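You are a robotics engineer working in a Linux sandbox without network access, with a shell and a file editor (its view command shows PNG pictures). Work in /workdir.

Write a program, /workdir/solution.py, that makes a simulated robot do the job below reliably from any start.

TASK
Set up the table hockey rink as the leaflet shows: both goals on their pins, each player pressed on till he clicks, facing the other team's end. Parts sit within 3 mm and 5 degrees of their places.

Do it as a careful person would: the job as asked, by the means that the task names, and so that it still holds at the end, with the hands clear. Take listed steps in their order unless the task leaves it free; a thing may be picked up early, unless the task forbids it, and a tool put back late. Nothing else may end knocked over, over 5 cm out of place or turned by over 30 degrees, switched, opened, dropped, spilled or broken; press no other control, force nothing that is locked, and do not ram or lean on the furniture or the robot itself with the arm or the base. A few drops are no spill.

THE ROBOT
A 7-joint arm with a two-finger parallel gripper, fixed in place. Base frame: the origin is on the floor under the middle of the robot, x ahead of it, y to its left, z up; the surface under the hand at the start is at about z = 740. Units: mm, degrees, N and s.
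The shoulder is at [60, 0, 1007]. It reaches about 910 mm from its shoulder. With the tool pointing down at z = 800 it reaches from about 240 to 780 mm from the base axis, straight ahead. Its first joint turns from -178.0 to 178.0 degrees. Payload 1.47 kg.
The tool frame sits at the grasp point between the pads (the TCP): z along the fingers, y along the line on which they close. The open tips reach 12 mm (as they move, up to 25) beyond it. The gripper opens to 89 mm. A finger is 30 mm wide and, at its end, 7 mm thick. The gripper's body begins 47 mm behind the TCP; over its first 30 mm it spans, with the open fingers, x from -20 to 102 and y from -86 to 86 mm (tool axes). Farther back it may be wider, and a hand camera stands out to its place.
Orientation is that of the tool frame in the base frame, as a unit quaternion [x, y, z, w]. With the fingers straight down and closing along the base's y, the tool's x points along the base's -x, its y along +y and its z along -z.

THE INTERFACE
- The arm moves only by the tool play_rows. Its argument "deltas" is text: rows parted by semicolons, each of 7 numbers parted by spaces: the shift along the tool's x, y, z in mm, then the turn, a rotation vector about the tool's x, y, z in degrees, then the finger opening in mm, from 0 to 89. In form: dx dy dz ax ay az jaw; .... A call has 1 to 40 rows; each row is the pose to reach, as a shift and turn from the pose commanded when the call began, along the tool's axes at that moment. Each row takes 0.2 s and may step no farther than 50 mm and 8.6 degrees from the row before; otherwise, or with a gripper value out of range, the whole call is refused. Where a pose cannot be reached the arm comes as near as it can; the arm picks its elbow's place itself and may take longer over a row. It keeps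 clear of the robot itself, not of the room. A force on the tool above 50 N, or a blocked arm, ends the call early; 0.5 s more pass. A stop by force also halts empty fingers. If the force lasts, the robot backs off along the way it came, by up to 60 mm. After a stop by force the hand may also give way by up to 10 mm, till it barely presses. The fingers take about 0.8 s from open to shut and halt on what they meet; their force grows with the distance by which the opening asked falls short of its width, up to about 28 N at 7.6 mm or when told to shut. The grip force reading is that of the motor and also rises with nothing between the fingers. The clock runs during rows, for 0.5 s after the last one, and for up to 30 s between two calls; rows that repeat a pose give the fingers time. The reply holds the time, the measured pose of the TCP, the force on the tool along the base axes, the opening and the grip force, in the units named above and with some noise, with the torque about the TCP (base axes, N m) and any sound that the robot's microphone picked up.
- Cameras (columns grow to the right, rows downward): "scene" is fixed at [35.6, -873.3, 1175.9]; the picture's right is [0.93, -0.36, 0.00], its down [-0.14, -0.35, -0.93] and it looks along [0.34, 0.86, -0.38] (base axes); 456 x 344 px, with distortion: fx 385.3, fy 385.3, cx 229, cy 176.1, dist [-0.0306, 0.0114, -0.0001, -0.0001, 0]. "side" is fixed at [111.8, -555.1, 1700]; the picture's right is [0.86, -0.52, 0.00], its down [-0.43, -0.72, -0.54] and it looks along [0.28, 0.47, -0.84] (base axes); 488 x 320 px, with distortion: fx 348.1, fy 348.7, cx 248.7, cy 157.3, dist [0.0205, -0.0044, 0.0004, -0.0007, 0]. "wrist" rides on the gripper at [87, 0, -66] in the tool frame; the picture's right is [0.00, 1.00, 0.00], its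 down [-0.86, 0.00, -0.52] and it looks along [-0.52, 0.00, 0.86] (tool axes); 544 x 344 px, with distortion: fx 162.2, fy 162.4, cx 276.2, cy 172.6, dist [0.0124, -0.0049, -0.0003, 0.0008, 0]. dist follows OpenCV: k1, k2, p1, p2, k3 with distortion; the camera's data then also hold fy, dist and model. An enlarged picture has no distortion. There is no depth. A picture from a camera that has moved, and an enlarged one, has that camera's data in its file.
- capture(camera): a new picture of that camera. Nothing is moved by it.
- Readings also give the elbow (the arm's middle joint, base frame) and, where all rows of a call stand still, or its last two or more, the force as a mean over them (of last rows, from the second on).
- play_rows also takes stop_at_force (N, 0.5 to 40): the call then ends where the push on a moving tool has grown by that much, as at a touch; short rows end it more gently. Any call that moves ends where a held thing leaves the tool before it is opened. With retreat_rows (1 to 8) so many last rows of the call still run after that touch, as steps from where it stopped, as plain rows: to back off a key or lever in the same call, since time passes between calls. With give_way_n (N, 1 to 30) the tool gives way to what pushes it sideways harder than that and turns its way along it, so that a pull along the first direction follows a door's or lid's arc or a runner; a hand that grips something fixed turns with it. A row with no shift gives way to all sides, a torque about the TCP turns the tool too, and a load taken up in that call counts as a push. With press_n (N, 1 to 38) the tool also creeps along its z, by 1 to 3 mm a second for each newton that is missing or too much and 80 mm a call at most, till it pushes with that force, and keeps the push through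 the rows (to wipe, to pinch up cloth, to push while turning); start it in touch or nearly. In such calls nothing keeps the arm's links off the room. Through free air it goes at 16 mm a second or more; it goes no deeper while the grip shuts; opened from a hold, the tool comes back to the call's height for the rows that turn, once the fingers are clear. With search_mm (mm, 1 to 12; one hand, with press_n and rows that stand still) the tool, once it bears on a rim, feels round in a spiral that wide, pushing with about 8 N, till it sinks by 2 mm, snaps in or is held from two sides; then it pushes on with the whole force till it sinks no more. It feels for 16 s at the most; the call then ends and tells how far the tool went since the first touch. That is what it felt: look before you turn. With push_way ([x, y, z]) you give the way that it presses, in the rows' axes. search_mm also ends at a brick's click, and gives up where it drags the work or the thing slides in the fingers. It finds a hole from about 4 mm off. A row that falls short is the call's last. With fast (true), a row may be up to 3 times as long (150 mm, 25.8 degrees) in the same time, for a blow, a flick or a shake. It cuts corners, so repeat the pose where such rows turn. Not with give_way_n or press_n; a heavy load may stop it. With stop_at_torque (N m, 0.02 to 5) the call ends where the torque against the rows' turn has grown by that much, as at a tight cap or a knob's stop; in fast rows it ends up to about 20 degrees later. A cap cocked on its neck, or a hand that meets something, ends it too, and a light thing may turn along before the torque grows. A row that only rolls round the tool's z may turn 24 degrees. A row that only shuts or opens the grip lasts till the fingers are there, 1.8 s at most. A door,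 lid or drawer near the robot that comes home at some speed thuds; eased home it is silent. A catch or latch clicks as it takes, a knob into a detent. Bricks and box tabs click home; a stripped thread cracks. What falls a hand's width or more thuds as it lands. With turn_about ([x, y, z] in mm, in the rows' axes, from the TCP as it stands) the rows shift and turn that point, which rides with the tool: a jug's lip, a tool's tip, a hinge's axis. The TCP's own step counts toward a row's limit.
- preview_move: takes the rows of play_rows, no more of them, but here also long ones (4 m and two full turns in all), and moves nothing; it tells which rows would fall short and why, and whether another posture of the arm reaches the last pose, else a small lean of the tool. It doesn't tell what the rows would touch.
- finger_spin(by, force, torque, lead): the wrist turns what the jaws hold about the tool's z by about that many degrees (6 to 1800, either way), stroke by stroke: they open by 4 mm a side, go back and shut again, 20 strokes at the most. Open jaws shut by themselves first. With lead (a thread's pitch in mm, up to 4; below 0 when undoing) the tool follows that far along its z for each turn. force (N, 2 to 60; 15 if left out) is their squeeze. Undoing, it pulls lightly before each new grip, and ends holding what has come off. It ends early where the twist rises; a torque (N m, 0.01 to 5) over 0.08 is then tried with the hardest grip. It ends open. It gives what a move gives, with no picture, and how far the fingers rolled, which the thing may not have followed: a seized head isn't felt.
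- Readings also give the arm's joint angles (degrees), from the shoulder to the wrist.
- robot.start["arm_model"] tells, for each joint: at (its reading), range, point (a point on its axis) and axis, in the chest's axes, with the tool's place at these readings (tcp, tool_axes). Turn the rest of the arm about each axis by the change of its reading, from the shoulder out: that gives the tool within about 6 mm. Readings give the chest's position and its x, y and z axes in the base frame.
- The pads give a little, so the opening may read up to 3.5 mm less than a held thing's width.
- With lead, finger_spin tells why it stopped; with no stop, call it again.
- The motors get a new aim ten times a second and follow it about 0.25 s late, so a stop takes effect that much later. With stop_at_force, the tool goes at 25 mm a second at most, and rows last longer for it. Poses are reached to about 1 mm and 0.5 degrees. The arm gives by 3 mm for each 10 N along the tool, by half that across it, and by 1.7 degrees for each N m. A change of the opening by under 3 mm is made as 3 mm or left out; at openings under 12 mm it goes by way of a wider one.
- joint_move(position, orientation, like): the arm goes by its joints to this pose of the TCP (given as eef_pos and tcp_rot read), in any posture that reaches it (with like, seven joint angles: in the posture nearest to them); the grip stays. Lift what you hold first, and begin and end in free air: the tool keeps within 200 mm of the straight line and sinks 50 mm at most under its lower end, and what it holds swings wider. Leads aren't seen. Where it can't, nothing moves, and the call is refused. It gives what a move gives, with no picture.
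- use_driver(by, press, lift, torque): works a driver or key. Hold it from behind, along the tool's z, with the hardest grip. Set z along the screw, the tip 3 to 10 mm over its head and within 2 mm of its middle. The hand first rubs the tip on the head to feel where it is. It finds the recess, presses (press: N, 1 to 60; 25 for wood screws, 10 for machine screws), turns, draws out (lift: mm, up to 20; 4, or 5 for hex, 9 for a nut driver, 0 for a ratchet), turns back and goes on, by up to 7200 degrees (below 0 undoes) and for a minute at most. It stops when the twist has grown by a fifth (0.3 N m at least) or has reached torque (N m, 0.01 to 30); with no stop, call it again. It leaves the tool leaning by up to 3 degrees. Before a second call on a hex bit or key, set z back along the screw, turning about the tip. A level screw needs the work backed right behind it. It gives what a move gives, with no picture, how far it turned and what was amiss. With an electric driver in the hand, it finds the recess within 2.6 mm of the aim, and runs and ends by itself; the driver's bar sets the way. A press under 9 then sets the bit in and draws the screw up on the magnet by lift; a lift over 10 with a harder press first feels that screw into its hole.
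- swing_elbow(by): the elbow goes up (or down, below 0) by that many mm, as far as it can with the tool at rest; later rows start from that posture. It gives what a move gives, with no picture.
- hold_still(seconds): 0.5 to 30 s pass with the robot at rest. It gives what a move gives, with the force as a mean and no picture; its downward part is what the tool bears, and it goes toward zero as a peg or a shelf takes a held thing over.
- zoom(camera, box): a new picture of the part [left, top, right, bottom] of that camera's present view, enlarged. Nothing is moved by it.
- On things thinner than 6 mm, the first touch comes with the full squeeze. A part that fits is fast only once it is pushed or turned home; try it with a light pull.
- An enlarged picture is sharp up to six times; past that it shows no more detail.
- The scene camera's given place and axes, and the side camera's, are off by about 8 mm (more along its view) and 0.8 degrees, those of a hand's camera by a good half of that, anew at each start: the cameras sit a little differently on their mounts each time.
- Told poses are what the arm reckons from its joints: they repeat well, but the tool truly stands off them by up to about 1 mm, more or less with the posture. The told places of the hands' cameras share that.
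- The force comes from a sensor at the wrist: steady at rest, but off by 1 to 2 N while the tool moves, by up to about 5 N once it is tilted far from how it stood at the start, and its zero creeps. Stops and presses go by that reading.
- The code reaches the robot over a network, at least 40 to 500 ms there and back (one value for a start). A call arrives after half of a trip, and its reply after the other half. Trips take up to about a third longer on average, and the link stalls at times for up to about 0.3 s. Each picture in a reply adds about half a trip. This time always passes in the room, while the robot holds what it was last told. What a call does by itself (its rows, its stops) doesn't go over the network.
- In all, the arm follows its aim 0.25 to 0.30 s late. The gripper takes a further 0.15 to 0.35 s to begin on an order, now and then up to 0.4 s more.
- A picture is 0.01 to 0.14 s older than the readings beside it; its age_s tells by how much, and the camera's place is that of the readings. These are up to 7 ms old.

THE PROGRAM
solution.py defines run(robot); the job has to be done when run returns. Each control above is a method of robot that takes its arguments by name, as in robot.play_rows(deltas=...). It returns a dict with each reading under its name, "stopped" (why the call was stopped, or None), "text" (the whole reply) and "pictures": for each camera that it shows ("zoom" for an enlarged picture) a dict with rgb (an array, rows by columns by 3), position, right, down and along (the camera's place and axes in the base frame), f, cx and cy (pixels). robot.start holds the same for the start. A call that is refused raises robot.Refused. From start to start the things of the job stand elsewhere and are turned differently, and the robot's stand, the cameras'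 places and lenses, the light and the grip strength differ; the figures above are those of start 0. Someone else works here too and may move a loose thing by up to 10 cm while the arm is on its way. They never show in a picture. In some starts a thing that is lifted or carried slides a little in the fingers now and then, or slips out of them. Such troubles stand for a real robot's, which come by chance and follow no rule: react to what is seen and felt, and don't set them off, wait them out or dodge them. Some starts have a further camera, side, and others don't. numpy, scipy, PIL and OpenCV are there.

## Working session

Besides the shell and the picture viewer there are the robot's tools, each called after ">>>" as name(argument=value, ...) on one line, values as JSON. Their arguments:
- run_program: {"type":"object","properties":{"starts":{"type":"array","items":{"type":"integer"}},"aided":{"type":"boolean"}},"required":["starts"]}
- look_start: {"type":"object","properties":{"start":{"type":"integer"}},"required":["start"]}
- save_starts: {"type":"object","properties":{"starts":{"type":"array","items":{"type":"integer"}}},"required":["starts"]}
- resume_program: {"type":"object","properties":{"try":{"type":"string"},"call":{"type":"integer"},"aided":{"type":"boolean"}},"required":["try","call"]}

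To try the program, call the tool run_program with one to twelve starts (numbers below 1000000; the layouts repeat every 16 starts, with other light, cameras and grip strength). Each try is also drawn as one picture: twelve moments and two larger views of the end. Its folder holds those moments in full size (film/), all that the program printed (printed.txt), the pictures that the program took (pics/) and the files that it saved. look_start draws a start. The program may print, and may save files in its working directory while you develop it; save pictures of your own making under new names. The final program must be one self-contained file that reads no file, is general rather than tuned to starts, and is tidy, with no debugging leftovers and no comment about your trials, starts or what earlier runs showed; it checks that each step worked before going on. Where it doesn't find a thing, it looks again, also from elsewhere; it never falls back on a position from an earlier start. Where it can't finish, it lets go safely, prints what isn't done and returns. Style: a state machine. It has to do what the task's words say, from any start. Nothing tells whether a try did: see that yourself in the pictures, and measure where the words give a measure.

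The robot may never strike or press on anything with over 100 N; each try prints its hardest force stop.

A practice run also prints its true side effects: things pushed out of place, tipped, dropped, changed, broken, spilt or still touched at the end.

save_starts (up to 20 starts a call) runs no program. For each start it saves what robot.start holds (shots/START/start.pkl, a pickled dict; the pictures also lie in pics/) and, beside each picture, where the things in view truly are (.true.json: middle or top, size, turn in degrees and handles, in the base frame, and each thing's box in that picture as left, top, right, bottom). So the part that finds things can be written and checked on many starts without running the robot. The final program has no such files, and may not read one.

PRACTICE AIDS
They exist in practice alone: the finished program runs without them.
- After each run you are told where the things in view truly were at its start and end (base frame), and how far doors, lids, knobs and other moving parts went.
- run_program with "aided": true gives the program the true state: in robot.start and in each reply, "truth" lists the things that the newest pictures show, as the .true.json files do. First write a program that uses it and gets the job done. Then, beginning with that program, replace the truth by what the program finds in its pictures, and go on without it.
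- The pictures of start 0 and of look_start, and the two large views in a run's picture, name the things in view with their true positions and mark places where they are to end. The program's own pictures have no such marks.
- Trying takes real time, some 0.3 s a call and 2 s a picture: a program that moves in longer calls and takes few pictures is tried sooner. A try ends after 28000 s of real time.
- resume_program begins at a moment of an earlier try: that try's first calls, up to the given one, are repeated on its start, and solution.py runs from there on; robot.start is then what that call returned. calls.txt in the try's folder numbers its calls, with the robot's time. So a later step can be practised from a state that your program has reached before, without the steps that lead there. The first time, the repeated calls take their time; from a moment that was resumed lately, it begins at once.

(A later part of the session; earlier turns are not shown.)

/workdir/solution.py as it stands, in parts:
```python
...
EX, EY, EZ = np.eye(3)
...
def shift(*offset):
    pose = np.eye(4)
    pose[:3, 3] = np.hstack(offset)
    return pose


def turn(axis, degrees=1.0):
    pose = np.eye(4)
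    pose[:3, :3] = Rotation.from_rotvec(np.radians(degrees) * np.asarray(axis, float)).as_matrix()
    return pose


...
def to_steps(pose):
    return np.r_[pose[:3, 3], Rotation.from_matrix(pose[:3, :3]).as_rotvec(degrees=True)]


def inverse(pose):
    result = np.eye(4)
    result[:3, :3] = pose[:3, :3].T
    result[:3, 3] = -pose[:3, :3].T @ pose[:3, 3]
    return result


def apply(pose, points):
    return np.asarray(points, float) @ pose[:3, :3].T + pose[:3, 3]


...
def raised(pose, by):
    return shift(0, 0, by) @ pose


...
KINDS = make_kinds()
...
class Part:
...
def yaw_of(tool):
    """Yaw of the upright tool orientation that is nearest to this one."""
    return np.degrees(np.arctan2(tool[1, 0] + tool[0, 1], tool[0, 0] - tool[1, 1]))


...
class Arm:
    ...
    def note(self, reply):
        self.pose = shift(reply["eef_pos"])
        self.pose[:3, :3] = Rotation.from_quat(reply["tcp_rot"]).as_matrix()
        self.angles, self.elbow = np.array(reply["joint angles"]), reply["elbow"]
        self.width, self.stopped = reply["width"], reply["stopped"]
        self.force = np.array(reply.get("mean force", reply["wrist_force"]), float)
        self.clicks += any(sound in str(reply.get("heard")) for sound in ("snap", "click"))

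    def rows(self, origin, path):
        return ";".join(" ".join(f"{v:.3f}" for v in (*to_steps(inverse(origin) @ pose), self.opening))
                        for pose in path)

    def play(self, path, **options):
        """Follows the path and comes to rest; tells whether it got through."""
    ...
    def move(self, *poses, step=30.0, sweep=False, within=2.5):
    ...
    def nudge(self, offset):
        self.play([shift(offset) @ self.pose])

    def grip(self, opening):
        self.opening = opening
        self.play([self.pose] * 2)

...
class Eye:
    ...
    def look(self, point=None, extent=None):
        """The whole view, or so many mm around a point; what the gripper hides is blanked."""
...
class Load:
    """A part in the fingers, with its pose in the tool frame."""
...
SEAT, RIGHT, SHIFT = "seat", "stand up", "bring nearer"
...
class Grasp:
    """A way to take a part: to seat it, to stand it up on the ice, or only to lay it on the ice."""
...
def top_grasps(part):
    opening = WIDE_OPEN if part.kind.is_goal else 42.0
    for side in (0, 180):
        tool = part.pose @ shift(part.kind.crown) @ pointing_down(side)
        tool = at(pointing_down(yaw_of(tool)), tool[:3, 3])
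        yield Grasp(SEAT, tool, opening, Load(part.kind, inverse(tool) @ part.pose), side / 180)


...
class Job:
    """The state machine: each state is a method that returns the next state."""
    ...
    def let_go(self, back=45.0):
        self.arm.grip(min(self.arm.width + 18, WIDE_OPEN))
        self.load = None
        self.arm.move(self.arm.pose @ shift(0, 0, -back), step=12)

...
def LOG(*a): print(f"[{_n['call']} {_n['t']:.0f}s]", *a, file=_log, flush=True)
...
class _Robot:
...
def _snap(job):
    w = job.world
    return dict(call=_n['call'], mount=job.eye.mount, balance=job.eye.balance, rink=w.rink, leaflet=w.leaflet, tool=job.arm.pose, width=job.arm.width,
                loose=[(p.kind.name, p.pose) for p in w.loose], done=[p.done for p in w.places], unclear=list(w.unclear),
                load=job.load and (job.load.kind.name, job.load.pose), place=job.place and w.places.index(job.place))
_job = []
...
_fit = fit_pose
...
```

```bash
cd /workdir && cat dev/trace.py dev/build.sh dev/show.sh dev/replay.py dev/tplan.py dev/layouts.py; ls runs runs/010* | head -60
```

```text
# ================================================================ development tracing
import functools, pickle, time as _time
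np.set_printoptions(precision=1, suppress=True, linewidth=200)
_log = open('trace.txt', 'w'); _rec = []; _n = {'call': 0, 'pic': 0, 't': 0.0}
def LOG(*a): print(f"[{_n['call']} {_n['t']:.0f}s]", *a, file=_log, flush=True)
def _d(p): return f"{p.kind.name} {p.middle} up{p.pose[:3,2].round(2).tolist()} x{p.pose[:3,0].round(2).tolist()} s{p.support:.2f} o{p.overlap:.0f}"
def _wrap(owner, name, after=None, before=None):
    f = owner[name] if isinstance(owner, dict) else getattr(owner, name)
    @functools.wraps(f)
    def g(*a, **k):
        b = before(*a, **k) if before else None
        r = f(*a, **k)
        if after: after(r, b, *a, **k)
        return r
    if isinstance(owner, dict): owner[name] = g
    else: setattr(owner, name, g)
class _Robot:
    def __init__(s, r): s._r = r
    def __getattr__(s, k):
        f = getattr(s._r, k)
        if k in ('start', 'Refused'): return f
        def g(**kw):
            _n['call'] += 1
            r = f(**kw)
            _n['t'] = r.get('time', _n['t'])
            if k != 'zoom':
                extra = [l[:170] for l in r['text'].split('\n') if not l.startswith(('time', 'eef', 'tcp', 'wrist_f', 'mean', 'moment', 'width', 'grip_f', 'joint a', 'elbow', 'chest', 'stops so', 'joints allow', 'stopped in row')) and l.strip()]
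                st = r['stopped']
                LOG('   ', k[:5], np.array(r['eef_pos']), 'w', r['width'], 'F', np.array(r.get('mean force', r['wrist_force'])), 'q', np.array(r['joint angles']).round().astype(int).tolist(), ('TOUCH' if st and 'as much as was asked' in st else 'STOP ' + st[:150] if st else ''), extra or '')
            return r
        return g
def _snap(job):
    w = job.world
    return dict(call=_n['call'], mount=job.eye.mount, balance=job.eye.balance, rink=w.rink, leaflet=w.leaflet, tool=job.arm.pose, width=job.arm.width,
                loose=[(p.kind.name, p.pose) for p in w.loose], done=[p.done for p in w.places], unclear=list(w.unclear),
                load=job.load and (job.load.kind.name, job.load.pose), place=job.place and w.places.index(job.place))
_job = []
def _looked(r, b, *a, **k):
    _rec.append(_snap(_job[0])); pickle.dump(_rec, open('looks.pkl', 'wb'))
_wrap(Eye, 'look', _looked)
for _s in 'find_rink calibrate find_leaflet survey choose approach take set_down carry_to_pins seat press_in_grip press_on_head inspect recover final_check finish'.split():
    _wrap(Job, _s, before=lambda j, _s=_s: LOG('==', _s, *([j.place, j.grasp.purpose, f'tw{twist_of(j.grasp.tool):.0f} lean{angle_between(j.grasp.tool[:3,2],-EZ):.0f} op{j.grasp.opening:.0f} c{j.grasp.cost:.1f}'] if _s in ('approach', 'take') else [])))
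_G = globals()
_wrap(_G, 'search_rink', lambda r, b, *a: LOG('rink', to_steps(r[0]), round(r[1], 2)))
_wrap(_G, 'search_leaflet', lambda r, b, v, beh: LOG('leaflet', r[0] is not None and to_steps(inverse(beh) @ r[0] @ turn(EX, -63)), round(r[1], 2)))
_wrap(Eye, 'calibrate', lambda r, b, e, *a: LOG('calib', to_steps(r), to_steps(e.mount)))
_wrap(Job, 'identify', lambda r, b, j, p, c: LOG('identify', p, _d(r), 'OK' if r.trusted else 'NO', f'{_time.process_time()-b:.1f}s'), lambda *a: _time.process_time())
_wrap(Job, 'scan', lambda r, b, j: LOG('scan', len(j.world.loose), 'loose', np.array(j.world.unclear).round().tolist()))
_wrap(Job, 'look_again', lambda r, b, j, p: LOG('look_again', r, to_steps(inverse(b) @ p.pose)), lambda j, p: p.pose)
_wrap(Job, 'measure_load', lambda r, b, j, v: LOG('load', round(r, 2), to_steps(j.load.pose @ inverse(b)), 'w', j.arm.width), lambda j, v: j.load.pose)
_wrap(Job, 'aim', lambda r, b, j: LOG('aim', to_steps(inverse(j.world.rink @ j.place.pose) @ r), 'held', to_steps(inverse(r) @ j.arm.pose @ j.load.pose)))
_wrap(Job, 'after_setback', before=lambda j, s: LOG('SETBACK in', s.__name__, __import__('sys').exc_info()[1]))
_fit = fit_pose
def fit_pose(model, pose, views, reaches, prior):
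    r = _fit(model, pose, views, reaches, prior)
    who = __import__('sys')._getframe(1).f_code.co_name
    if who in ('inspect', 'check_rink', 'aim', 'find_rink'): LOG('fit', who, to_steps(inverse(pose) @ r[0]), round(r[1], 2))
    return r
_print = print
def print(*a, **k):
    if k: _print(*a, **k)
    else:
        LOG('PRINT', *a)
        if str(a[0]).startswith(('Not done', 'The rink')): _print(str(a[0])[:150], 'setbacks', _job[0].setbacks)
def _leaf(r, b, j):
    if j.world.leaflet is not None: j.eye.look(apply(j.world.leaflet, (0, 150, 0)), 250)
_wrap(Job, 'find_leaflet', _leaf)
def run(robot):
    job = Job(_Robot(robot)); _job.append(job)
    if STAGE == 'survey': job.choose = lambda: None
    try: job.run()
    finally: pickle.dump(_snap(job), open('end.pkl', 'wb')); LOG('cpu', round(_time.process_time()))
#!/bin/bash
# usage: build.sh [survey|full|final]
cd /workdir; cat src/[0-9]*.py > dev/lib.py
case "$1" in
 final) python3 -c "
import glob
open('solution.py','w').write('\n\n\n'.join(open(f).read().strip('\n') for f in sorted(glob.glob('src/[0-9]*.py')))+'\n')";;
 survey|full) (cat dev/lib.py; echo "STAGE='$1'"; cat dev/trace.py) > solution.py;;
esac
#!/bin/bash
# show.sh run [from] [to] [all]: compact trace
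f=$(ls -d /workdir/runs/$1* | head -1)/trace.txt
awk -v a=${2:-0} -v b=${3:-99999} '{n=substr($1,2)+0} n>=a && n<=b' $f | sed -E 's/^\[([0-9]+) [0-9]+s\]/\1/; s/ +/ /g; s/\[ /[/g; s/-0\. /0 /g; s/\. / /g; s/ on the rink//' | if [ -z "$4" ]; then grep -vE '^[0-9]+ (play_|swing|joint) .*\] *$'; else cat; fi | cut -c1-230
import sys,pickle,glob,os
sys.path.insert(0,'/workdir/dev')
from lib import *
from load import pic
from mont import mont
np.set_printoptions(precision=1,suppress=True,linewidth=170)
class R: pass
_r=R(); _r.start=pickle.load(open('/workdir/shots/0/start.pkl','rb')); ARM=Arm(_r)
class Run:
    def __init__(s,name):
        s.dir=sorted(glob.glob(f'/workdir/runs/{name}*'))[0]; s.looks=pickle.load(open(s.dir+'/looks.pkl','rb'))
        s.files=sorted(glob.glob(s.dir+'/pics/*zoom.png'),key=lambda f:int(os.path.basename(f).split('_')[0]))
        s.by={l['call']:(l,f) for l,f in zip(s.looks,s.files)}
    def get(s,call):
        l,f=s.by[call]; p=pic(f)
        class Rob:
            def zoom(self,**k): return {'pictures':{'zoom':p}}
        a=copy.copy(ARM); a.pose=l['tool']; a.width=l['width']; e=Eye(_r,ARM); e.arm=a; e.robot=Rob(); e.mount=l['mount']; e.balance=l['balance']
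        w=World(ARM.chain); w.rink=l['rink']; w.leaflet=l['leaflet']; w.loose=[Part(KINDS[k],P) for k,P in l['loose']]
        for pl,d in zip(w.places,l['done']): pl.done=d
        return e.look(),w,l
def draw(view,items,s=1.0,gain=1.0):
    im=np.clip(view.rgb*gain*(0.6+0.4*view.free[...,None]),0,255).astype(np.uint8)[:,:,::-1]
    im=cv2.resize(im,None,fx=s,fy=s,interpolation=cv2.INTER_CUBIC)
    for model,pose in items:
        e=find_edges(view,model,pose,0.8)
        if e:
            for p,w in zip(view.project(apply(pose,e.points)),e.weights):
                cv2.circle(im,tuple(((p+0.5)*s-0.5).round().astype(int).tolist()),1,(0,255,0) if w>0.4 else (255,0,255),-1)
    return im
import sys,time,pickle
from lib import *
from layouts import things
np.set_printoptions(precision=0,suppress=True)
class R: pass
r=R(); r.start=pickle.load(open('../shots/0/start.pkl','rb')); arm=Arm(r); eye=Eye(r,arm)
def make(n,rng):
    w=World(arm.chain); T=things(n)
    t=[t for t in T if 'rink' in t['name']][0]; w.rink=shift(*t['centre'][:2],774.4)@turn(EZ,t['yaw'])
    w.leaflet=leaflet_pose(w.behind,0,600,0)
    for t in T:
        if 'leaflet' in t['name']:
            c=apply(inverse(w.behind),t['centre']); w.leaflet=leaflet_pose(w.behind,c[0],c[1]-96,(t['yaw']-heading(w.behind[:3,0])+90)%180-90)
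        name=t['name'].replace('hockey ','')
        if name in KINDS:
            k=KINDS[name]
            A=turn(EZ,t['yaw']) if k.is_goal else turn(EZ,t['yaw'])@turn(EX,90*rng.choice([-1,1]))
            w.loose.append(Part(k,resting_pose(k.shape,A,t['centre'],w.table)))
    return w
if __name__=='__main__':
  rng=np.random.default_rng(int(sys.argv[1]))
  for n in map(int,sys.argv[2:]):
    w=make(n,rng); pose=at(pointing_down(0),(400,0,1000)); t0=time.time(); out=[]
    for place in w.places:
        part=[p for p in w.loose if p.kind is place.kind][0]; s=f'{place.kind.name[0]+place.kind.name.split()[-1][0]}{span(part.middle):.0f}:'
        for k in range(4):
          try:
            g=plan_grasp(w,part,place)
            if g is None: s+='NOPLAN'; w.loose.remove(part); break
            s+=f'{g.purpose[:2]}{g.cost:.1f}/{w.clearance(g.way,g.opening,part).min():.0f} '
            route(w,pose,g.approach,g.opening); w.loose.remove(part)
            if g.purpose==SEAT:
                pose=raised(w.rink@place.pose@inverse(g.load.pose),70); route(w,raised(g.tool,LIFT),pose,30,g.load); break
            P=staging_pose(w,g.load,resting_attitude(g.load,g.tool,g.purpose),g.opening); pose=raised(P@inverse(g.load.pose),35)
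            route(w,raised(g.tool,LIFT),pose,30,g.load); pose=P@inverse(g.load.pose)@shift(0,0,-45)
            part=Part(part.kind,P); w.loose.append(part)
          except Setback as e:
            s+='NOWAY'; 
            if part in w.loose: w.loose.remove(part)
            break
        place.done=True; out.append(s)
    print(n,f'{time.time()-t0:.0f}s',' | '.join(out),flush=True)
import json,glob,numpy as np,cv2
def things(n):
    out={}
    for m in glob.glob('/workdir/shots/*'):
      if int(m.split('/')[-1])%16!=n%16: continue
      for f in sorted(glob.glob(f'{m}/pics/*.true.json')):
        for t in json.load(open(f))['things']:
            if 'centre' not in t: continue
            if not any(o['name']==t['name'] and np.linalg.norm(np.subtract(o['centre'],t['centre']))<8 for o in out.values()): out[len(out)]=t
    return list(out.values())
if __name__=='__main__':
    from mont import mont
    ims=[]
    for n in range(16):
        im=np.full((330,440,3),255,np.uint8)
        P=lambda x,y:(int(220-y*0.25),int(290-x*0.25))
        for r in (240,500,700,850): cv2.circle(im,P(60,0),int(r*.25),(220,220,220),1)
        c=0
        for t in things(n):
            x,y,z=t['centre']; sx,sy,sz=t['size']
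            if z<700: continue
            col=(0,0,255) if 'red' in t['name'] else (255,0,0) if 'blue h' in t['name'] else (0,160,0) if 'goal' in t['name'] else (90,90,90)
            if 'hockey' in t['name'] and 'rink' not in t['name'] and 'leaf' not in t['name']:
                cv2.circle(im,P(x,y),8,col,-1 if 'goalie' in t['name'] else 2); c+=1
            else:
                a=np.radians(t['yaw']); R=np.array([[np.cos(a),-np.sin(a)],[np.sin(a),np.cos(a)]])
                q=[P(*(R@np.array([i*sx/2,j*sy/2])+[x,y])) for i,j in((1,1),(1,-1),(-1,-1),(-1,1))]
                cv2.polylines(im,[np.array(q)],True,col,1); cv2.putText(im,t['name'][-10:],P(x,y),0,0.3,col)
        cv2.putText(im,f'{n} ({c})',(3,14),0,0.5,(0,0,0)); cv2.rectangle(im,(0,0),(439,329),(0,0,0)); ims.append(im)
    mont(ims,'/workdir/v/a.png',4)
runs:
002_start0
003_start0
005_start0
006_start15
007_start15
008_start6
009_start0
009_start1
009_start13
009_start2
009_start3
009_start6
009_start8
009_start9
010_start13

runs/010_start13:
calls.txt
end.pkl
film
film.png
looks.pkl
pics
printed.txt
solution.py
trace.txt
```

```bash
cd /workdir && dev/show.sh 010 200 330 all
```

```text
200 play_ [629.2 405.8 822.6] w 35.6 F [0.2 -0.3 0 ] q [40, 63, -25, 48, 43, 79, 70] 
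201 look_again True [-0.3 0.5 -0.4 0 0 -0.1]
202 scan 7 loose [[-127.0, -184.0, 754.0], [-68.0, -423.0, 754.0], [-59.0, -464.0, 754.0]]
202 == take blue goalie at (158, -0) stand up tw-91 lean20 op36 c0.0
203 play_ [625.1 412.4 804.5] w 35.6 F [0.3 -0.3 0 ] q [40, 64, -24, 49, 43, 77, 70] 
204 play_ [617.9 421.4 771.2] w 35.6 F [0.2 -0.3 -0.2] q [42, 66, -23, 51, 43, 73, 69] 
205 play_ [617.8 421.2 772.2] w 20.8 F [0.6 -0.2 0.9] q [41, 66, -23, 51, 44, 73, 69] 
206 play_ [617.8 421.6 811.4] w 20.8 F [0.3 -0.3 0.1] q [41, 63, -23, 50, 42, 76, 71] 
207 load 0.3 [0 0 0 0 0 0.] w 20.8
207 == set_down
208 play_ [627 174.2 886.2] w 20.8 F [-0.1 0 -0.3] q [-3, 30, 4, 102, 64, 66, -126] 
209 play_ [620.2 143.2 858.3] w 20.8 F [0.6 -0.1 -0.5] q [-10, 49, 3, 80, 56, 91, -134] 
210 load 0.37 [1.3 2.1 2.2 2.7 -2.4 0.2] w 20.8
211 play_ [618.4 140 847.7] w 20.8 F [0.3 -0.1 -0.1] q [-11, 52, 4, 80, 57, 92, -137] 
212 play_ [618.9 140.1 829.5] w 20.8 F [0.2 -0.2 -0.1] q [-11, 54, 4, 79, 57, 91, -138] 
213 play_ [618.7 140 822 ] w 20.8 F [0.5 -0.2 0.3] q [-11, 54, 4, 79, 56, 91, -138] TOUCH 
214 play_ [618.7 140 822 ] w 38.3 F [0.4 -0.2 -0.1] q [-11, 54, 4, 79, 56, 91, -138] 
215 play_ [630.4 99.3 837.7] w 38.3 F [0.4 -0.1 0 ] q [-14, 57, 4, 72, 54, 96, -136] 
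215 == choose
215 == approach blue goalie at (158, -0) seat tw-0 lean0 op42 c0.0
216 play_ [612.8 159.5 883.7] w 42.4 F [0.2 -0.3 0 ] q [33, 26, -20, 99, 10, 57, -6] 
217 look_again True [-0.6 -0.6 0 0 0.1 0.4]
218 scan 7 loose [[-127.0, -184.0, 754.0], [-68.0, -423.0, 754.0], [-59.0, -464.0, 754.0]]
218 == take blue goalie at (158, -0) seat tw0 lean0 op42 c0.0
219 play_ [611.5 158.4 865.6] w 42.4 F [0.5 -0.2 -0.1] q [33, 27, -20, 100, 11, 55, -7] 
220 play_ [612.5 158.7 829.5] w 42.4 F [0.2 -0.2 0.1] q [32, 30, -18, 101, 12, 51, -8] 
221 play_ [612.6 158.7 829.8] w 24.3 F [0.1 -0.2 0.2] q [32, 30, -19, 101, 12, 51, -8] 
222 play_ [612.7 159.4 869.7] w 24.3 F [0 -0.2 -0.2] q [32, 27, -19, 99, 10, 56, -7] 
223 load 0.49 [-2.1 0.5 1.6 0.4 0.8 -0.9] w 24.3
223 == carry_to_pins
224 play_ [529 -129.2 901.7] w 24.3 F [0.1 -0.4 -0.3] q [4, 7, -20, 120, 2, 52, -106] 
225 fit check_rink [-0.4 0.2 0 0 0 0 ] 0.58
226 load 0.54 [1.3 -0.6 -0.4 -0.4 -0.5 -0.5] w 24.3
226 == seat
227 play_ [529 -131 853.8] w 24.3 F [0.5 -0.2 -0.2] q [3, 12, -19, 122, 5, 46, -108] 
228 load 0.48 [0 -0.2 0 0.1 0.3 0.1] w 24.3
228 fit aim [-0.2 0.4 0 0 0 0 ] 0.84
228 aim [0.2 -0.4 0 0 0 0 ] held [-0.5 1.4 23.1 0.5 -0.2 0.3]
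229 play_ [530.1 -129.9 850.1] w 24.3 F [0.3 -0.2 -0.3] q [3, 13, -19, 123, 5, 45, -108] 
230 play_ [530.2 -130 850.2] w 24.3 F [0.2 -0.2 -0.3] q [3, 13, -19, 123, 5, 45, -108] 
231 play_ [529.7 -131.2 850.1] w 24.3 F [0.2 -0.2 -0.3] q [3, 13, -19, 123, 5, 45, -108] 
232 play_ [530.1 -129.9 850.2] w 24.3 F [0.3 -0.3 -0.2] q [3, 13, -19, 123, 5, 45, -108] 
233 play_ [530.1 -130.1 831.4] w 24.3 F [0.6 -0.4 0.4] q [6, 15, -22, 123, 8, 42, -109] TOUCH 
233 == press_in_grip
234 play_ [530.2 -130.2 831.3] w 24.3 F [0.1 -0.3 2.3] q [6, 15, -21, 123, 8, 42, -109] 
235 play_ [530.3 -130.3 831.2] w 24.3 F [-1 -0.1 6.3] q [6, 15, -21, 123, 8, 42, -109] 
236 play_ [530.3 -130.4 831.2] w 24.3 F [-0.5 -0.2 7.7] q [6, 15, -21, 124, 8, 42, -109] 
237 play_ [530.5 -130.6 831.1] w 24.3 F [-2.1 0.2 11.4] q [5, 15, -21, 123, 8, 42, -109] 
238 play_ [530.6 -130.7 831.1] w 24.3 F [-3 0.5 13.2] q [5, 15, -21, 123, 8, 42, -109] 
239 play_ [530.9 -130.8 830.9] w 24.3 F [-2.9 0.7 15.8] q [5, 15, -21, 124, 8, 42, -109] 
240 play_ [530.9 -130.8 830.9] w 24.3 F [-2.8 0.6 16.2] q [5, 15, -21, 124, 8, 42, -109] 
241 play_ [530.5 -130.7 831 ] w 24.3 F [1 -0.5 8.7] q [5, 15, -21, 124, 8, 42, -109] 
242 play_ [530.3 -130.7 831 ] w 24.3 F [1.7 -0.7 5 ] q [5, 15, -21, 124, 8, 42, -109] 
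243 play_ [530.3 -130.6 831 ] w 24.3 F [2.9 -1 2.8] q [5, 15, -21, 124, 8, 42, -109] 
244 play_ [528.4 -130.3 828.9] w 42.1 F [0.9 -0.5 0.7] q [5, 15, -21, 124, 8, 42, -109] 
245 play_ [528.9 -130.2 873.7] w 42.1 F [0.1 -0.5 -0.1] q [6, 10, -22, 122, 5, 49, -107] 
245 == press_on_head
246 play_ [529 -132.9 882.2] w 42.1 F [0.2 -0.2 -0.1] q [5, 10, -22, 120, 5, 50, -108] 
247 play_ [529 -132.9 882.1] w 0.0 F [0.3 -0.3 -0.1] q [5, 10, -22, 120, 5, 50, -108] 
248 play_ [529.3 -133.1 870.7] w 0.0 F [0.4 -0.6 0.1] q [5, 11, -22, 121, 6, 49, -108] 
249 play_ [529.1 -134 871.8] w 0.0 F [0.2 -0.6 -0.1] q [5, 11, -22, 121, 5, 49, -108] 
250 play_ [529.4 -132.9 871.9] w 0.0 F [0.1 -0.5 -0.2] q [5, 11, -22, 121, 5, 49, -108] 
251 play_ [529.7 -133.5 863.1] w 0.0 F [0.2 -0.5 0.5] q [5, 12, -22, 121, 6, 48, -108] TOUCH 
252 play_ [529.5 -133.5 863 ] w 0.0 F [0 -0.5 2 ] q [5, 12, -22, 122, 6, 48, -108] 
253 play_ [530.1 -133.6 862.8] w 0.0 F [-0.4 -0.1 5.4] q [5, 12, -22, 122, 6, 48, -109] 
254 play_ [530.2 -133.6 862.7] w 0.0 F [-0.6 -0.2 7.1] q [5, 12, -22, 122, 6, 47, -109] 
255 play_ [531.2 -133.6 862.5] w 0.0 F [-1 0 10.] q [5, 12, -21, 122, 6, 47, -109] 
256 play_ [531.6 -133.6 862.4] w 0.0 F [-0.7 0.1 11.5] q [5, 12, -21, 122, 6, 47, -109] 
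257 play_ [531.5 -133.6 862.4] w 0.0 F [-0.6 0.1 13 ] q [5, 12, -21, 122, 6, 47, -109] 
258 play_ [531.9 -133.8 862.2] w 0.0 F [-1 0.1 16 ] q [5, 12, -21, 122, 6, 47, -109] 
259 play_ [532.3 -134 862.2] w 0.0 F [-2.6 0.5 18.3] q [5, 12, -21, 122, 6, 47, -109] 
260 play_ [532.4 -133.8 862.1] w 0.0 F [-3.2 0.9 21.5] q [5, 12, -21, 122, 6, 46, -109] 
261 play_ [532.4 -133.8 862.1] w 0.0 F [-3.9 2.3 23.4] q [5, 12, -21, 122, 6, 46, -109] 
262 play_ [532.3 -133.7 862.1] w 0.0 F [-3.8 1.2 26 ] q [5, 12, -21, 122, 6, 46, -109] 
263 play_ [532.4 -133.7 862 ] w 0.0 F [-4.6 2.6 28.2] q [5, 12, -21, 122, 6, 46, -109] 
264 play_ [532.4 -133.6 862 ] w 0.0 F [-5.7 1.8 30.1] q [5, 12, -21, 122, 6, 46, -109] 
265 play_ [532.4 -133.5 861.9] w 0.0 F [-5.2 2.9 32.8] q [5, 12, -21, 122, 6, 46, -109] 
266 play_ [532.4 -133.4 861.9] w 0.0 F [-6.3 2 34.7] q [5, 12, -21, 122, 6, 46, -109] 
267 play_ [532.3 -133.4 861.8] w 0.0 F [-6 3.1 37.5] q [5, 12, -21, 122, 6, 46, -109] 
268 play_ [532.3 -133.3 861.8] w 0.0 F [-5.3 1.8 38.3] q [5, 12, -21, 122, 6, 45, -109] 
269 play_ [530.3 -133.1 861.1] w 0.0 F [-10.6 3.5 42.5] q [5, 12, -21, 123, 6, 46, -109] ['heard: snap']
270 play_ [528.1 -132.5 861.8] w 0.0 F [6.3 -1.6 6.3] q [5, 12, -21, 122, 6, 48, -108] 
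271 play_ [525.4 -133.2 876 ] w 0.0 F [0.3 -0.3 -0.1] q [5, 10, -21, 121, 5, 50, -108] 
272 play_ [529.6 -132.9 881.3] w 0.0 F [0.3 -0.3 -0.1] q [5, 10, -21, 120, 4, 51, -108] 
273 play_ [529.6 -132.8 881.3] w 41.6 F [0.4 -0.3 -0.2] q [5, 10, -21, 120, 4, 51, -108] 
273 == inspect
274 fit inspect [-0.6 -1.1 -0.6 -0.1 0.2 -0.7] 0.5
274 PRINT blue goalie at (158, -0): set
274 == choose
274 == approach red skater at (-35, -15) stand up tw-143 lean20 op40 c0.0
275 play_ [396.8 252.6 855 ] w 41.6 F [0.6 -0.2 0.1] q [38, 2, -8, 136, 22, 46, 70] 
276 play_ [319.9 308.7 821.3] w 41.6 F [0.7 -0.4 -0.2] q [46, -3, 3, 152, 41, 20, 103] 
277 look_again True [0.2 0 -0.9 1 -0.2 0.8]
278 scan 6 loose [[-127.0, -184.0, 754.0], [-68.0, -423.0, 754.0], [-59.0, -464.0, 754.0]]
278 == take red skater at (-35, -15) stand up tw-143 lean20 op40 c0.0
279 play_ [319 316.6 805.3] w 41.6 F [0.7 -0.4 -0.2] q [47, 1, 4, 151, 45, 17, 100] 
280 play_ [319.6 328.9 771.1] w 41.6 F [0.6 -0.6 -0.2] q [52, 10, 2, 147, 58, 13, 89] 
281 play_ [319.7 328.9 771.5] w 22.4 F [0.5 -0.2 0.7] q [52, 9, 2, 147, 58, 13, 89] 
282 play_ [319.6 328.5 811.3] w 22.4 F [0.4 -0.5 -0.2] q [53, 1, -1, 150, 43, 17, 103] 
283 load 0.2 [0 0 0 0 0 0.] w 22.4
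283 == set_down
284 play_ [610.3 73.6 856 ] w 22.4 F [0.4 -0.1 -0.6] q [39, 52, -15, 78, -45, 92, 133] 
285 load 0.32 [1 -3.4 -2.3 -7.1 1.6 -10.6] w 22.4
286 play_ [607.8 71.2 845 ] w 22.4 F [0.4 -0.2 -0.3] q [41, 48, -16, 86, -47, 85, 147] 
287 play_ [607.6 71.2 827.3] w 22.4 F [0.5 0 -0.5] q [41, 50, -16, 86, -46, 84, 149] 
288 play_ [607.6 71 824.7] w 22.4 F [0.4 0 0.2] q [41, 51, -16, 86, -46, 84, 150] TOUCH 
289 play_ [607.6 71 824.7] w 40.0 F [0.2 0 -0.2] q [41, 51, -16, 86, -46, 84, 150] 
290 play_ [604 113.4 841.6] w 40.0 F [0.3 -0.2 -0.3] q [44, 52, -15, 80, -44, 90, 148] 
290 == choose
290 == approach red skater at (-85, 50) seat tw6 lean0 op42 c0.0
291 play_ [609.9 54.2 884.8] w 40.0 F [0.5 -0.2 -0.1] q [1, 21, 6, 104, -3, 56, -4] 
292 look_again True [0.6 -0.4 0 0 0.2 -12.7]
293 scan 6 loose [[-127.0, -184.0, 754.0], [-68.0, -423.0, 754.0], [-59.0, -464.0, 754.0]]
294 play_ [609.7 54.1 884.6] w 40.5 F [0.3 -0.3 0 ] q [2, 20, 4, 104, -1, 55, 7] 
295 look_again True [-0.2 -0.2 0 0 0 -0.4]
296 scan 6 loose [[-127.0, -184.0, 754.0], [-68.0, -423.0, 754.0], [-59.0, -464.0, 754.0]]
296 == take red skater at (-85, 50) seat tw-7 lean0 op42 c0.0
297 play_ [608.7 53.5 865.6] w 40.0 F [0.7 -0.1 0 ] q [2, 22, 4, 106, -2, 52, 8] 
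298 play_ [610.1 53.2 829.5] w 40.0 F [0.3 -0.2 0.1] q [2, 25, 4, 107, -2, 48, 8] 
299 play_ [610.1 53.2 829.7] w 24.3 F [0.2 -0.2 0.4] q [2, 25, 4, 107, -2, 48, 8] 
300 play_ [609.7 53 869.5] w 24.3 F [0.3 -0.3 -0.2] q [2, 22, 4, 105, -2, 54, 8] 
301 load 0.58 [-0.5 0 -0.1 0.7 -0.1 -0.2] w 24.3
301 == carry_to_pins
302 play_ [579.8 106.6 899.8] w 24.3 F [0.3 -0.3 0 ] q [17, 16, -6, 109, 2, 56, 100] 
303 fit check_rink [0 0.4 0 0 0 0 ] 0.62
304 load 0.48 [-0.4 0.5 0.7 0.1 0.1 0 ] w 24.3
304 == seat
305 play_ [579.6 107.2 852.6] w 24.3 F [0.6 -0.2 -0.1] q [17, 20, -6, 111, 3, 50, 100] 
306 load 0.51 [-1.3 -0.1 1.3 0.3 0.7 -0.9] w 24.3
306 fit aim [0 0.2 0 0 0 0 ] 0.66
306 aim [0.1 0.2 0 0 0 0 ] held [-1.1 -0.9 21.1 0.1 -0.8 0.8]
307 play_ [581.4 104.9 850.8] w 24.3 F [0.4 -0.2 -0.1] q [17, 20, -6, 111, 4, 50, 100] 
308 play_ [580.5 105.1 850.6] w 24.3 F [0.3 -0.2 -0.4] q [17, 20, -6, 111, 4, 50, 100] 
309 play_ [581 105.9 831.4] w 24.3 F [-1.1 0 4 ] q [17, 22, -6, 112, 4, 48, 100] TOUCH 
309 == press_in_grip
310 play_ [581.1 106.2 831.2] w 24.3 F [-0.7 -0.3 3.3] q [17, 22, -6, 112, 4, 48, 100] 
311 play_ [580.9 106.8 830.8] w 24.3 F [-1.9 -0.2 5.2] q [17, 22, -6, 112, 4, 48, 100] 
312 play_ [580.9 106.8 830.8] w 24.3 F [-2.5 0.2 7.1] q [17, 22, -6, 112, 4, 48, 100] 
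313 play_ [580.9 107 830.5] w 24.3 F [-4 0 10.1] q [17, 22, -6, 112, 4, 47, 100] 
314 play_ [580.8 107.1 830.5] w 24.3 F [-3.7 -0.5 11.7] q [17, 22, -6, 112, 4, 47, 100] 
315 play_ [580.8 107.2 830.5] w 24.3 F [-4.3 -0.7 13.4] q [17, 22, -6, 112, 4, 47, 100] 
316 play_ [580.9 107.1 830.3] w 24.3 F [-5 -0.1 15.9] q [17, 22, -6, 112, 4, 47, 100] 
317 play_ [580.8 107 829.3] w 24.3 F [-5.4 -0.1 15.2] q [17, 22, -6, 112, 4, 47, 100] ['heard: snap']
318 play_ [580.6 107.1 829.3] w 24.3 F [-0.8 0.6 9.2] q [17, 22, -6, 112, 4, 46, 100] 
319 play_ [580.4 107.1 829.3] w 24.3 F [2.2 1.3 4 ] q [17, 22, -6, 112, 4, 46, 100] 
320 play_ [580.4 107.1 829.3] w 24.3 F [1.6 1.7 2.8] q [17, 22, -6, 112, 4, 46, 100] 
321 play_ [578.8 105.7 827.5] w 42.1 F [0.8 0.3 0.5] q [17, 22, -6, 112, 4, 47, 100] 
322 play_ [579.7 106.2 872.3] w 42.1 F [0.4 -0.3 0 ] q [17, 18, -6, 110, 3, 53, 101] 
322 == inspect
323 fit inspect [-1 0 -0.5 0 0.1 -0.5] 0.6
323 PRINT red skater at (-85, 50): set
323 == choose
323 == approach red skater at (85, 98) stand up tw128 lean20 op40 c0.0
324 play_ [443.1 -345.9 883.9] w 38.9 F [1 0.2 -0.2] q [-28, 14, -8, 115, -19, 52, -79] 
325 play_ [389.2 -394.2 821.3] w 38.9 F [0.6 -0.5 -0.1] q [-35, 16, -12, 127, -28, 29, -99] 
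326 look_again True [-0.5 -0.3 -0.1 0 0.1 -0.9]
327 scan 5 loose [[-127.0, -184.0, 754.0], [-68.0, -423.0, 754.0], [-59.0, -464.0, 754.0], [193.0, -330.0, 754.0]]
327 == take red skater at (85, 98) stand up tw129 lean20 op40 c0.0
328 play_ [387.8 -400.2 805 ] w 38.9 F [0.6 -0.2 0 ] q [-35, 19, -13, 127, -30, 27, -97] 
329 play_ [385.3 -411.7 771 ] w 38.9 F [0.3 -0.2 0.1] q [-36, 24, -13, 125, -30, 22, -98] 
330 play_ [385.8 -411.8 773.1] w 21.3 F [0.1 0.2 2.8] q [-36, 24, -13, 125, -30, 22, -98] 
```

```bash
cd /workdir && grep -l "press_n" runs/*/solution.py; grep -n "press_n" runs/*/solution.py | head; grep -n "heard" runs/010_start13/trace.txt | cut -c1-200; grep -h "heard\|snap" runs/00[2-8]*/printed.txt | cut -c1-200 | head -20
```

```text
runs/007_start15/solution.py
runs/007_start15/solution.py:682:            a.play([a.pose]*8,press_n=f); log('press %d %.1f'%(f,a.pose[2,3]-H[2,3]))
240:[190 369s]     play_ [531.7 183.3 861.5] w 0.0 F [-5.2 -1.6 20.7] q [44, 15, -24, 118, 8, 48, -72]  ['heard: snap']
336:[269 523s]     play_ [ 530.3 -133.1  861.1] w 0.0 F [-10.6   3.5  42.5] q [5, 12, -21, 123, 6, 46, -109]  ['heard: snap']
398:[317 619s]     play_ [580.8 107.  829.3] w 24.3 F [-5.4 -0.1 15.2] q [17, 22, -6, 112, 4, 47, 100]  ['heard: snap']
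475:[379 739s]     play_ [516.6  59.8 861.4] w 0.0 F [-2.9  0.  16. ] q [-2, 6, 9, 128, -2, 45, -81]  ['heard: snap']
558:[447 873s]     play_ [629.  -61.5 861.3] w 0.0 F [-5.1 -0.2 19.8] q [7, 26, -16, 101, 8, 53, 80]  ['heard: snap']
651:[525 1022s]     play_ [542.7 -10.3 861.7] w 0.0 F [ 6.8 -0.2 10.2] q [15, 11, -17, 122, 4, 48, -94]  ['heard: snap']
742:[601 1170s]     play_ [481.6 -60.1 861.1] w 0.0 F [-8.3  1.1 44.4] q [-18, 0, 10, 136, 0, 42, -97]  ['heard: snap']
828:[672 1314s]     play_ [434.1 110.8 861.4] w 0.0 F [-8.2 -3.2 35. ] q [27, -6, -10, 143, -2, 42, -72]  ['heard: snap']
press 20 -0.9 154.2 [543.2  62.3 828.7] w 24.5 F [-6.13  0.94 18.48] None ['heard: snap', 'stops so far: 1, the hardest at 50 N']
```

```bash
cd /workdir && dev/show.sh 010 0 700 | grep -E "fit inspect|PRINT|aim \[|heard" | cut -c1-160; head -5 runs/010_start13/calls.txt | cut -c1-300; cat runs/010_start13/printed.txt | head -30
```

```text
55 fit aim [-0.3 0.2 0 0 0 0 ] 0.93
55 aim [0.3 -0.3 0 0 0 0 ] held [-0.6 0.9 23.5 0.3 0.7 -0.4]
64 fit inspect [-0.2 -1.1 -0.5 0 -0.1 0.2] 0.82
64 PRINT goal at (180, -0): set
77 fit aim [-0.2 -0.2 0 0 0 0 ] 0.74
77 aim [-0.2 -0.3 0 0 0 0 ] held [0.1 0.3 23 0.6 -0.5 -0.6]
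88 fit inspect [-1.1 0.4 3.1 -0.3 1.9 1.8] 0.32
102 fit aim [-0.1 -0.2 0 0 0 0 ] 0.75
102 aim [-0.1 -0.2 0 0 0 0 ] held [0.4 0.4 23.5 0.5 -0.2 -0.2]
114 fit inspect [-0.1 0 -0.6 0 -0.1 -0.1] 0.76
114 PRINT goal at (-180, 0): set
158 fit aim [0 -0.5 0 0 0 0 ] 0.73
158 aim [0 -0.5 0 0 0 0 ] held [1.6 -0.1 21.3 -0.1 0.6 0.8]
194 fit inspect [1 -0.3 -0.9 0 -0.5 0.2] 0.43
194 PRINT red goalie at (-158, 0): set
228 fit aim [-0.2 0.4 0 0 0 0 ] 0.84
228 aim [0.2 -0.4 0 0 0 0 ] held [-0.5 1.4 23.1 0.5 -0.2 0.3]
274 fit inspect [-0.6 -1.1 -0.6 -0.1 0.2 -0.7] 0.5
274 PRINT blue goalie at (158, -0): set
306 fit aim [0 0.2 0 0 0 0 ] 0.66
306 aim [0.1 0.2 0 0 0 0 ] held [-1.1 -0.9 21.1 0.1 -0.8 0.8]
323 fit inspect [-1 0 -0.5 0 0.1 -0.5] 0.6
323 PRINT red skater at (-85, 50): set
352 fit aim [0.3 -0.1 0 0 0 0 ] 0.83
352 aim [0.3 -0.2 0 0 0 0 ] held [0.1 -0.7 23 -0.1 -0.2 -0.2]
383 fit inspect [-0.3 0.1 0.2 0 0.1 0.1] 0.65
383 PRINT red skater at (-35, -15): set
416 fit aim [-0.1 0.7 0 0 0 0 ] 0.66
416 aim [-0.1 0.7 0 0 0 0 ] held [-0.5 -1 21.9 0.1 -0.7 0.7]
451 fit inspect [-0.9 0.5 -0.5 0 0.1 -0.2] 0.61
451 PRINT red skater at (85, 98): set
482 fit aim [0 0.3 0 0 0 0 ] 0.89
482 aim [0 -0.3 0 0 0 0 ] held [-0.9 0.5 22.2 0.4 -0.5 0.4]
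529 fit inspect [-0.3 -0.8 -0.5 0 0.2 -1.2] 0.65
529 PRINT blue skater at (35, 15): set
561 fit aim [-0.1 0.3 0 0 0 0 ] 0.79
561 aim [0.1 -0.4 0 0 0 0 ] held [-0.5 0.5 22.8 -0.2 0 0.1]
606 fit inspect [-0.6 -0.6 -0.5 0 0.2 -0.1] 0.67
606 PRINT blue skater at (85, -50): set
636 fit aim [0.3 0.6 0 0 0 0.2] 0.69
636 aim [-0.7 -0.3 0 0 0 0.2] held [0.1 -0.2 22.6 -0.3 0 -0.1]
676 fit inspect [-0.6 -0.2 -0.6 0 0.2 -3.5] 0.68
676 PRINT blue skater at (-85, -98): set
679 PRINT The rink is set up.
1 3.9 s joint_move
2 5.4 s play_rows
3 5.8 s zoom
4 6.9 s zoom
5 9.9 s play_rows
The rink is set up. setbacks 0
```

```bash
cd /workdir && nproc; free -g | head -2; grep -n "SETBACK\|PRINT" runs/009_start*/trace.txt | cut -c1-200 | head -30; tail -25 runs/009_start2/trace.txt | cut -c1-220
```

```text
2
               total        used        free      shared  buff/cache   available
Mem:               3           0           3           0           0           3
runs/009_start0/trace.txt:43:[37 63s] SETBACK in leaf there is no free way
runs/009_start0/trace.txt:48:[40 70s] SETBACK in leaf there is no free way
runs/009_start0/trace.txt:53:[43 74s] SETBACK in leaf there is no free way
runs/009_start0/trace.txt:58:[46 78s] SETBACK in leaf there is no free way
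runs/009_start0/trace.txt:63:[49 82s] SETBACK in leaf there is no free way
runs/009_start0/trace.txt:68:[52 87s] SETBACK in leaf there is no free way
runs/009_start0/trace.txt:73:[55 91s] SETBACK in leaf there is no free way
runs/009_start0/trace.txt:78:[58 95s] SETBACK in leaf there is no free way
runs/009_start0/trace.txt:83:[61 99s] SETBACK in leaf there is no free way
runs/009_start0/trace.txt:88:[64 103s] SETBACK in leaf there is no free way
runs/009_start0/trace.txt:93:[67 107s] SETBACK in leaf there is no free way
runs/009_start0/trace.txt:98:[70 112s] SETBACK in leaf there is no free way
runs/009_start0/trace.txt:103:[73 116s] SETBACK in leaf there is no free way
runs/009_start0/trace.txt:108:[76 120s] SETBACK in leaf there is no free way
runs/009_start0/trace.txt:113:[79 124s] SETBACK in leaf there is no free way
runs/009_start0/trace.txt:118:[82 128s] SETBACK in leaf there is no free way
runs/009_start0/trace.txt:123:[85 132s] SETBACK in leaf there is no free way
runs/009_start0/trace.txt:128:[88 137s] SETBACK in leaf there is no free way
runs/009_start0/trace.txt:133:[91 143s] SETBACK in leaf there is no free way
runs/009_start0/trace.txt:138:[94 150s] SETBACK in leaf there is no free way
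runs/009_start0/trace.txt:143:[97 154s] SETBACK in leaf there is no free way
runs/009_start0/trace.txt:148:[100 158s] SETBACK in leaf there is no free way
runs/009_start0/trace.txt:153:[103 165s] SETBACK in leaf there is no free way
runs/009_start0/trace.txt:158:[106 172s] SETBACK in leaf there is no free way
runs/009_start0/trace.txt:163:[109 176s] SETBACK in leaf there is no free way
runs/009_start0/trace.txt:168:[112 182s] SETBACK in leaf there is no free way
runs/009_start0/trace.txt:173:[115 189s] SETBACK in leaf there is no free way
runs/009_start0/trace.txt:178:[118 193s] SETBACK in leaf there is no free way
runs/009_start0/trace.txt:183:[121 198s] SETBACK in leaf there is no free way
runs/009_start0/trace.txt:188:[124 204s] SETBACK in leaf there is no free way
[145 281s]     play_ [-166.  -214.5 1007.6] w 88.8 F [-0.2  0.2  0.2] q [-136, -36, -1, 143, 0, 69, 0]  
[146 285s]     play_ [-210.9 -175.9  952.1] w 88.8 F [-0.   0.6  0.1] q [-121, -28, -34, 143, 3, 66, -106]  
[147 285s] scan 10 loose [[-114.0, -217.0, 754.0], [-75.0, -332.0, 754.0], [-122.0, -308.0, 754.0], [-110.0, -369.0, 754.0], [-156.0, -399.0, 754.0], [-207.0, -421.0, 754.0], [-215.0, -361.0, 754.0], [-228.0, -310.0, 754
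[147 285s] SETBACK in leaf there is no free way
[147 285s] == recover
[148 288s]     play_ [-218.8 -166.7  989.8] w 88.8 F [-0.1  0.4  0.3] q [-121, -30, -34, 137, 2, 73, -105]  
[149 292s]     play_ [-208.3 -171.7  968.6] w 88.8 F [-0.3  0.5  0.2] q [-150, -34, 2, 148, 1, 62, -2]  
[150 292s] scan 10 loose [[-114.0, -217.0, 754.0], [-75.0, -332.0, 754.0], [-122.0, -308.0, 754.0], [-110.0, -369.0, 754.0], [-156.0, -399.0, 754.0], [-207.0, -421.0, 754.0], [-215.0, -361.0, 754.0], [-228.0, -310.0, 754
[150 292s] SETBACK in leaf there is no free way
[150 292s] == recover
[151 295s]     play_ [-206.4 -169.8 1008.3] w 88.8 F [-0.3  0.6  0.3] q [-149, -35, 1, 142, 1, 69, -1]  
[152 297s]     play_ [-205.4 -167.3  968.2] w 88.8 F [-0.5  0.2 -0.2] q [-150, -35, 2, 149, 2, 62, -2]  
[153 297s] scan 10 loose [[-114.0, -217.0, 754.0], [-75.0, -332.0, 754.0], [-122.0, -308.0, 754.0], [-110.0, -369.0, 754.0], [-156.0, -399.0, 754.0], [-207.0, -421.0, 754.0], [-215.0, -361.0, 754.0], [-228.0, -310.0, 754
[153 297s] SETBACK in leaf there is no free way
[153 297s] == recover
[154 300s]     play_ [-203.7 -165.9 1008.7] w 88.8 F [-0.1  0.4  0.3] q [-150, -37, 1, 143, 1, 69, -2]  
[155 304s]     play_ [-238.4 -117.4  951.2] w 88.8 F [-0.2  0.5  0.3] q [-127, -31, -38, 143, -2, 66, -102]  
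[156 304s] scan 10 loose [[-114.0, -217.0, 754.0], [-75.0, -332.0, 754.0], [-122.0, -308.0, 754.0], [-110.0, -369.0, 754.0], [-156.0, -399.0, 754.0], [-207.0, -421.0, 754.0], [-215.0, -361.0, 754.0], [-228.0, -310.0, 754
[156 304s] SETBACK in leaf there is no free way
[156 304s] == recover
[157 306s]     play_ [-245.  -107.3  989.7] w 88.8 F [0.  0.5 0.3] q [-127, -32, -38, 138, -2, 73, -101]  
[157 306s] SETBACK in recover there is no free way
[157 306s] == finish
[157 306s] SETBACK in finish there is no free way
[157 306s] cpu 46
```

```bash
cd /workdir && ls shots | tr '\n' ' ' && cat > dev/resume.py <<'EOF'
"""resume.py RUN LOOKCALL STATE [extra.py]: builds solution.py that goes on from the snapshot of that look."""
import sys,pickle,glob,base64,zlib,subprocess,numpy as np
run,call,state=sys.argv[1],int(sys.argv[2]),sys.argv[3]
d=sorted(glob.glob(f'/workdir/runs/{run}*'))[0]; n=d.split('start')[1]
try: st=pickle.load(open(d+'/start.pkl','rb'))
except FileNotFoundError: st=pickle.load(open(f'/workdir/shots/{n}/start.pkl','rb'))
w=dict(st['pictures']['wrist']); w['rgb']=np.zeros_like(w['rgb']); st=dict(st,pictures={'wrist':w})
snap=[l for l in pickle.load(open(d+'/looks.pkl','rb')) if l['call']==call][0]
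def plain(o):
    if isinstance(o,np.ndarray): return ('A',o.shape) if o.ndim==3 else ('a',o.tolist())
    if isinstance(o,dict): return {k:plain(v) for k,v in o.items()}
    if isinstance(o,(list,tuple)): return [plain(v) for v in o]
    if isinstance(o,np.generic): return o.item()
    return o
subprocess.run(['/workdir/dev/build.sh','full'])
open('/workdir/solution.py','a').write(f'''
def _un(o):
    if isinstance(o,tuple): return np.zeros(o[1]) if o[0]=='A' else np.array(o[1])
    if isinstance(o,dict): return {{k:_un(v) for k,v in o.items()}}
    if isinstance(o,list): return [_un(v) for v in o]
    return o
_ST,_SN=_un({plain(st)!r}),_un({plain(snap)!r})
{open(sys.argv[4]).read() if len(sys.argv)>4 else ''}
def run(robot):
    r=_Robot(robot); r.start=_ST; job=Job(r); _job.append(job); w=job.world; s=_SN; _n['call']=s['call']
    r.play_rows; job.arm.opening=0 if s['load'] else s['width']
    job.arm.play([job.arm.pose])
    job.eye.mount,job.eye.balance,w.rink,w.leaflet=s['mount'],s['balance'],s['rink'],s['leaflet']
    w.loose=[Part(KINDS[k],P) for k,P in s['loose']]; w.unclear=s['unclear']
    for p,d in zip(w.places,s['done']): p.done=d
    if s['place'] is not None: job.place=w.places[s['place']]
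    if s['load']: job.load=Load(KINDS[s['load'][0]],s['load'][1]); job.grasp=Grasp(SEAT,job.arm.pose,42,job.load,0)
    job.find_rink=getattr(job,'{state}')
    try: job.run()
    finally: pickle.dump(_snap(job), open('end.pkl', 'wb'))
''')
EOF
cat > dev/x1.py <<'EOF'
def experiment(self):
    arm,world,place=self.arm,self.world,self.place
    target=world.rink@place.pose
    def see(tag):
        view=self.eye.look(apply(target,place.kind.shape.middle),130)
        best=max((_fit(place.kind.shape,target@turn(EZ,a),[view],(2.5,1.5,0.8),lambda o:to_steps(inverse(target)@o)*(0.1,0.1,0.5,1,1,0)) for a in (-10,0,10)),key=lambda r:r[1])
        LOG('SEE',tag,to_steps(inverse(target)@best[0]),round(best[1],2)); return best[0]
    pose=see('first')
    for by in (8,-8):
        g=min(top_grasps(Part(place.kind,pose)),key=lambda g:np.linalg.norm(to_steps(inverse(arm.pose)@g.tool)[3:]))
        arm.opening=42; arm.move(raised(g.tool,45),step=12); arm.move(g.tool,step=10); arm.grip(0)
        for k in range(4):
            c=shift(pose[:3,3]); r=self.robot.play_rows(deltas=arm.rows(arm.pose,[c@turn(EZ,by/4)@inverse(c)@arm.pose]*3)); arm.note(r); LOG('twist',r['moment'],yaw_of(arm.pose),r['width'])
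        if by<0:
            for k in range(3): arm.nudge((0,0,1.0))
            arm.nudge((0,0,-3.0))
        self.let_go(); pose=see(by)
Job.experiment=experiment
EOF
python3 dev/resume.py 010_start13 194 experiment dev/x1.py && python3 -c "import ast;ast.parse(open('solution.py').read())" && sed -n 190,196p runs/010_start13/calls.txt
```

```text
0 1 10 100 1001 11 12 13 14 15 16 17 18 2 25 3 32 4 41 5 5003 6 7 77777 8 9 190 368.9 s play_rows
191 371.2 s play_rows
192 372.9 s play_rows
193 375.2 s play_rows
194 375.6 s zoom
195 381.6 s play_rows
196 382.0 s zoom
```

>>> resume_program(try="010_start13", call=193)

```text
start 13: the program ran to its end; ended at 420 s after 26 calls; force stops 0; side effects: none; picture: runs/011_start13/film.png
truly, at the start (base frame, mm): table hockey rink middle [530.0, 25.0, 767.0], turned -90.0 degrees; hockey goal middle [467.0, 397.0, 762.0], turned -54.0 degrees; hockey goal middle [555.0, -341.0, 762.0], turned -124.0 degrees; red hockey goalie middle [346.0, -208.0, 752.0], turned 151.0 degrees; red hockey skater middle [351.0, 480.0, 754.0], turned 96.0 degrees; red hockey skater middle [322.0, 344.0, 754.0], turned -1.0 degrees; red hockey skater middle [380.0, -427.0, 751.0], turned 167.0 degrees; blue hockey goalie middle [564.0, 504.0, 752.0], turned 58.0 degrees; blue hockey skater middle [458.0, -317.0, 751.0], turned -120.0 degrees; blue hockey skater middle [457.0, -386.0, 751.0], turned -86.0 degrees; blue hockey skater middle [809.0, 224.0, 751.0], turned -91.0 degrees
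truly, at the end (base frame, mm): table hockey rink middle [530.0, 25.0, 767.0], turned -90.0 degrees; hockey goal middle [530.0, 220.0, 796.0], turned -90.0 degrees; hockey goal middle [530.0, -170.0, 796.0], turned 90.0 degrees; red hockey goalie middle [530.0, 180.0, 806.0], turned -90.0 degrees; red hockey skater middle [351.0, 480.0, 754.0], turned 96.0 degrees; red hockey skater middle [322.0, 344.0, 754.0], turned -1.0 degrees; red hockey skater middle [380.0, -427.0, 751.0], turned 167.0 degrees; blue hockey goalie middle [564.0, 504.0, 752.0], turned 58.0 degrees; blue hockey skater middle [458.0, -317.0, 751.0], turned -120.0 degrees; blue hockey skater middle [457.0, -386.0, 751.0], turned -86.0 degrees; blue hockey skater middle [809.0, 224.0, 751.0], turned -91.0 degrees; leaflet middle [872.0, -76.0, 873.0], turned -96.0 degrees
```

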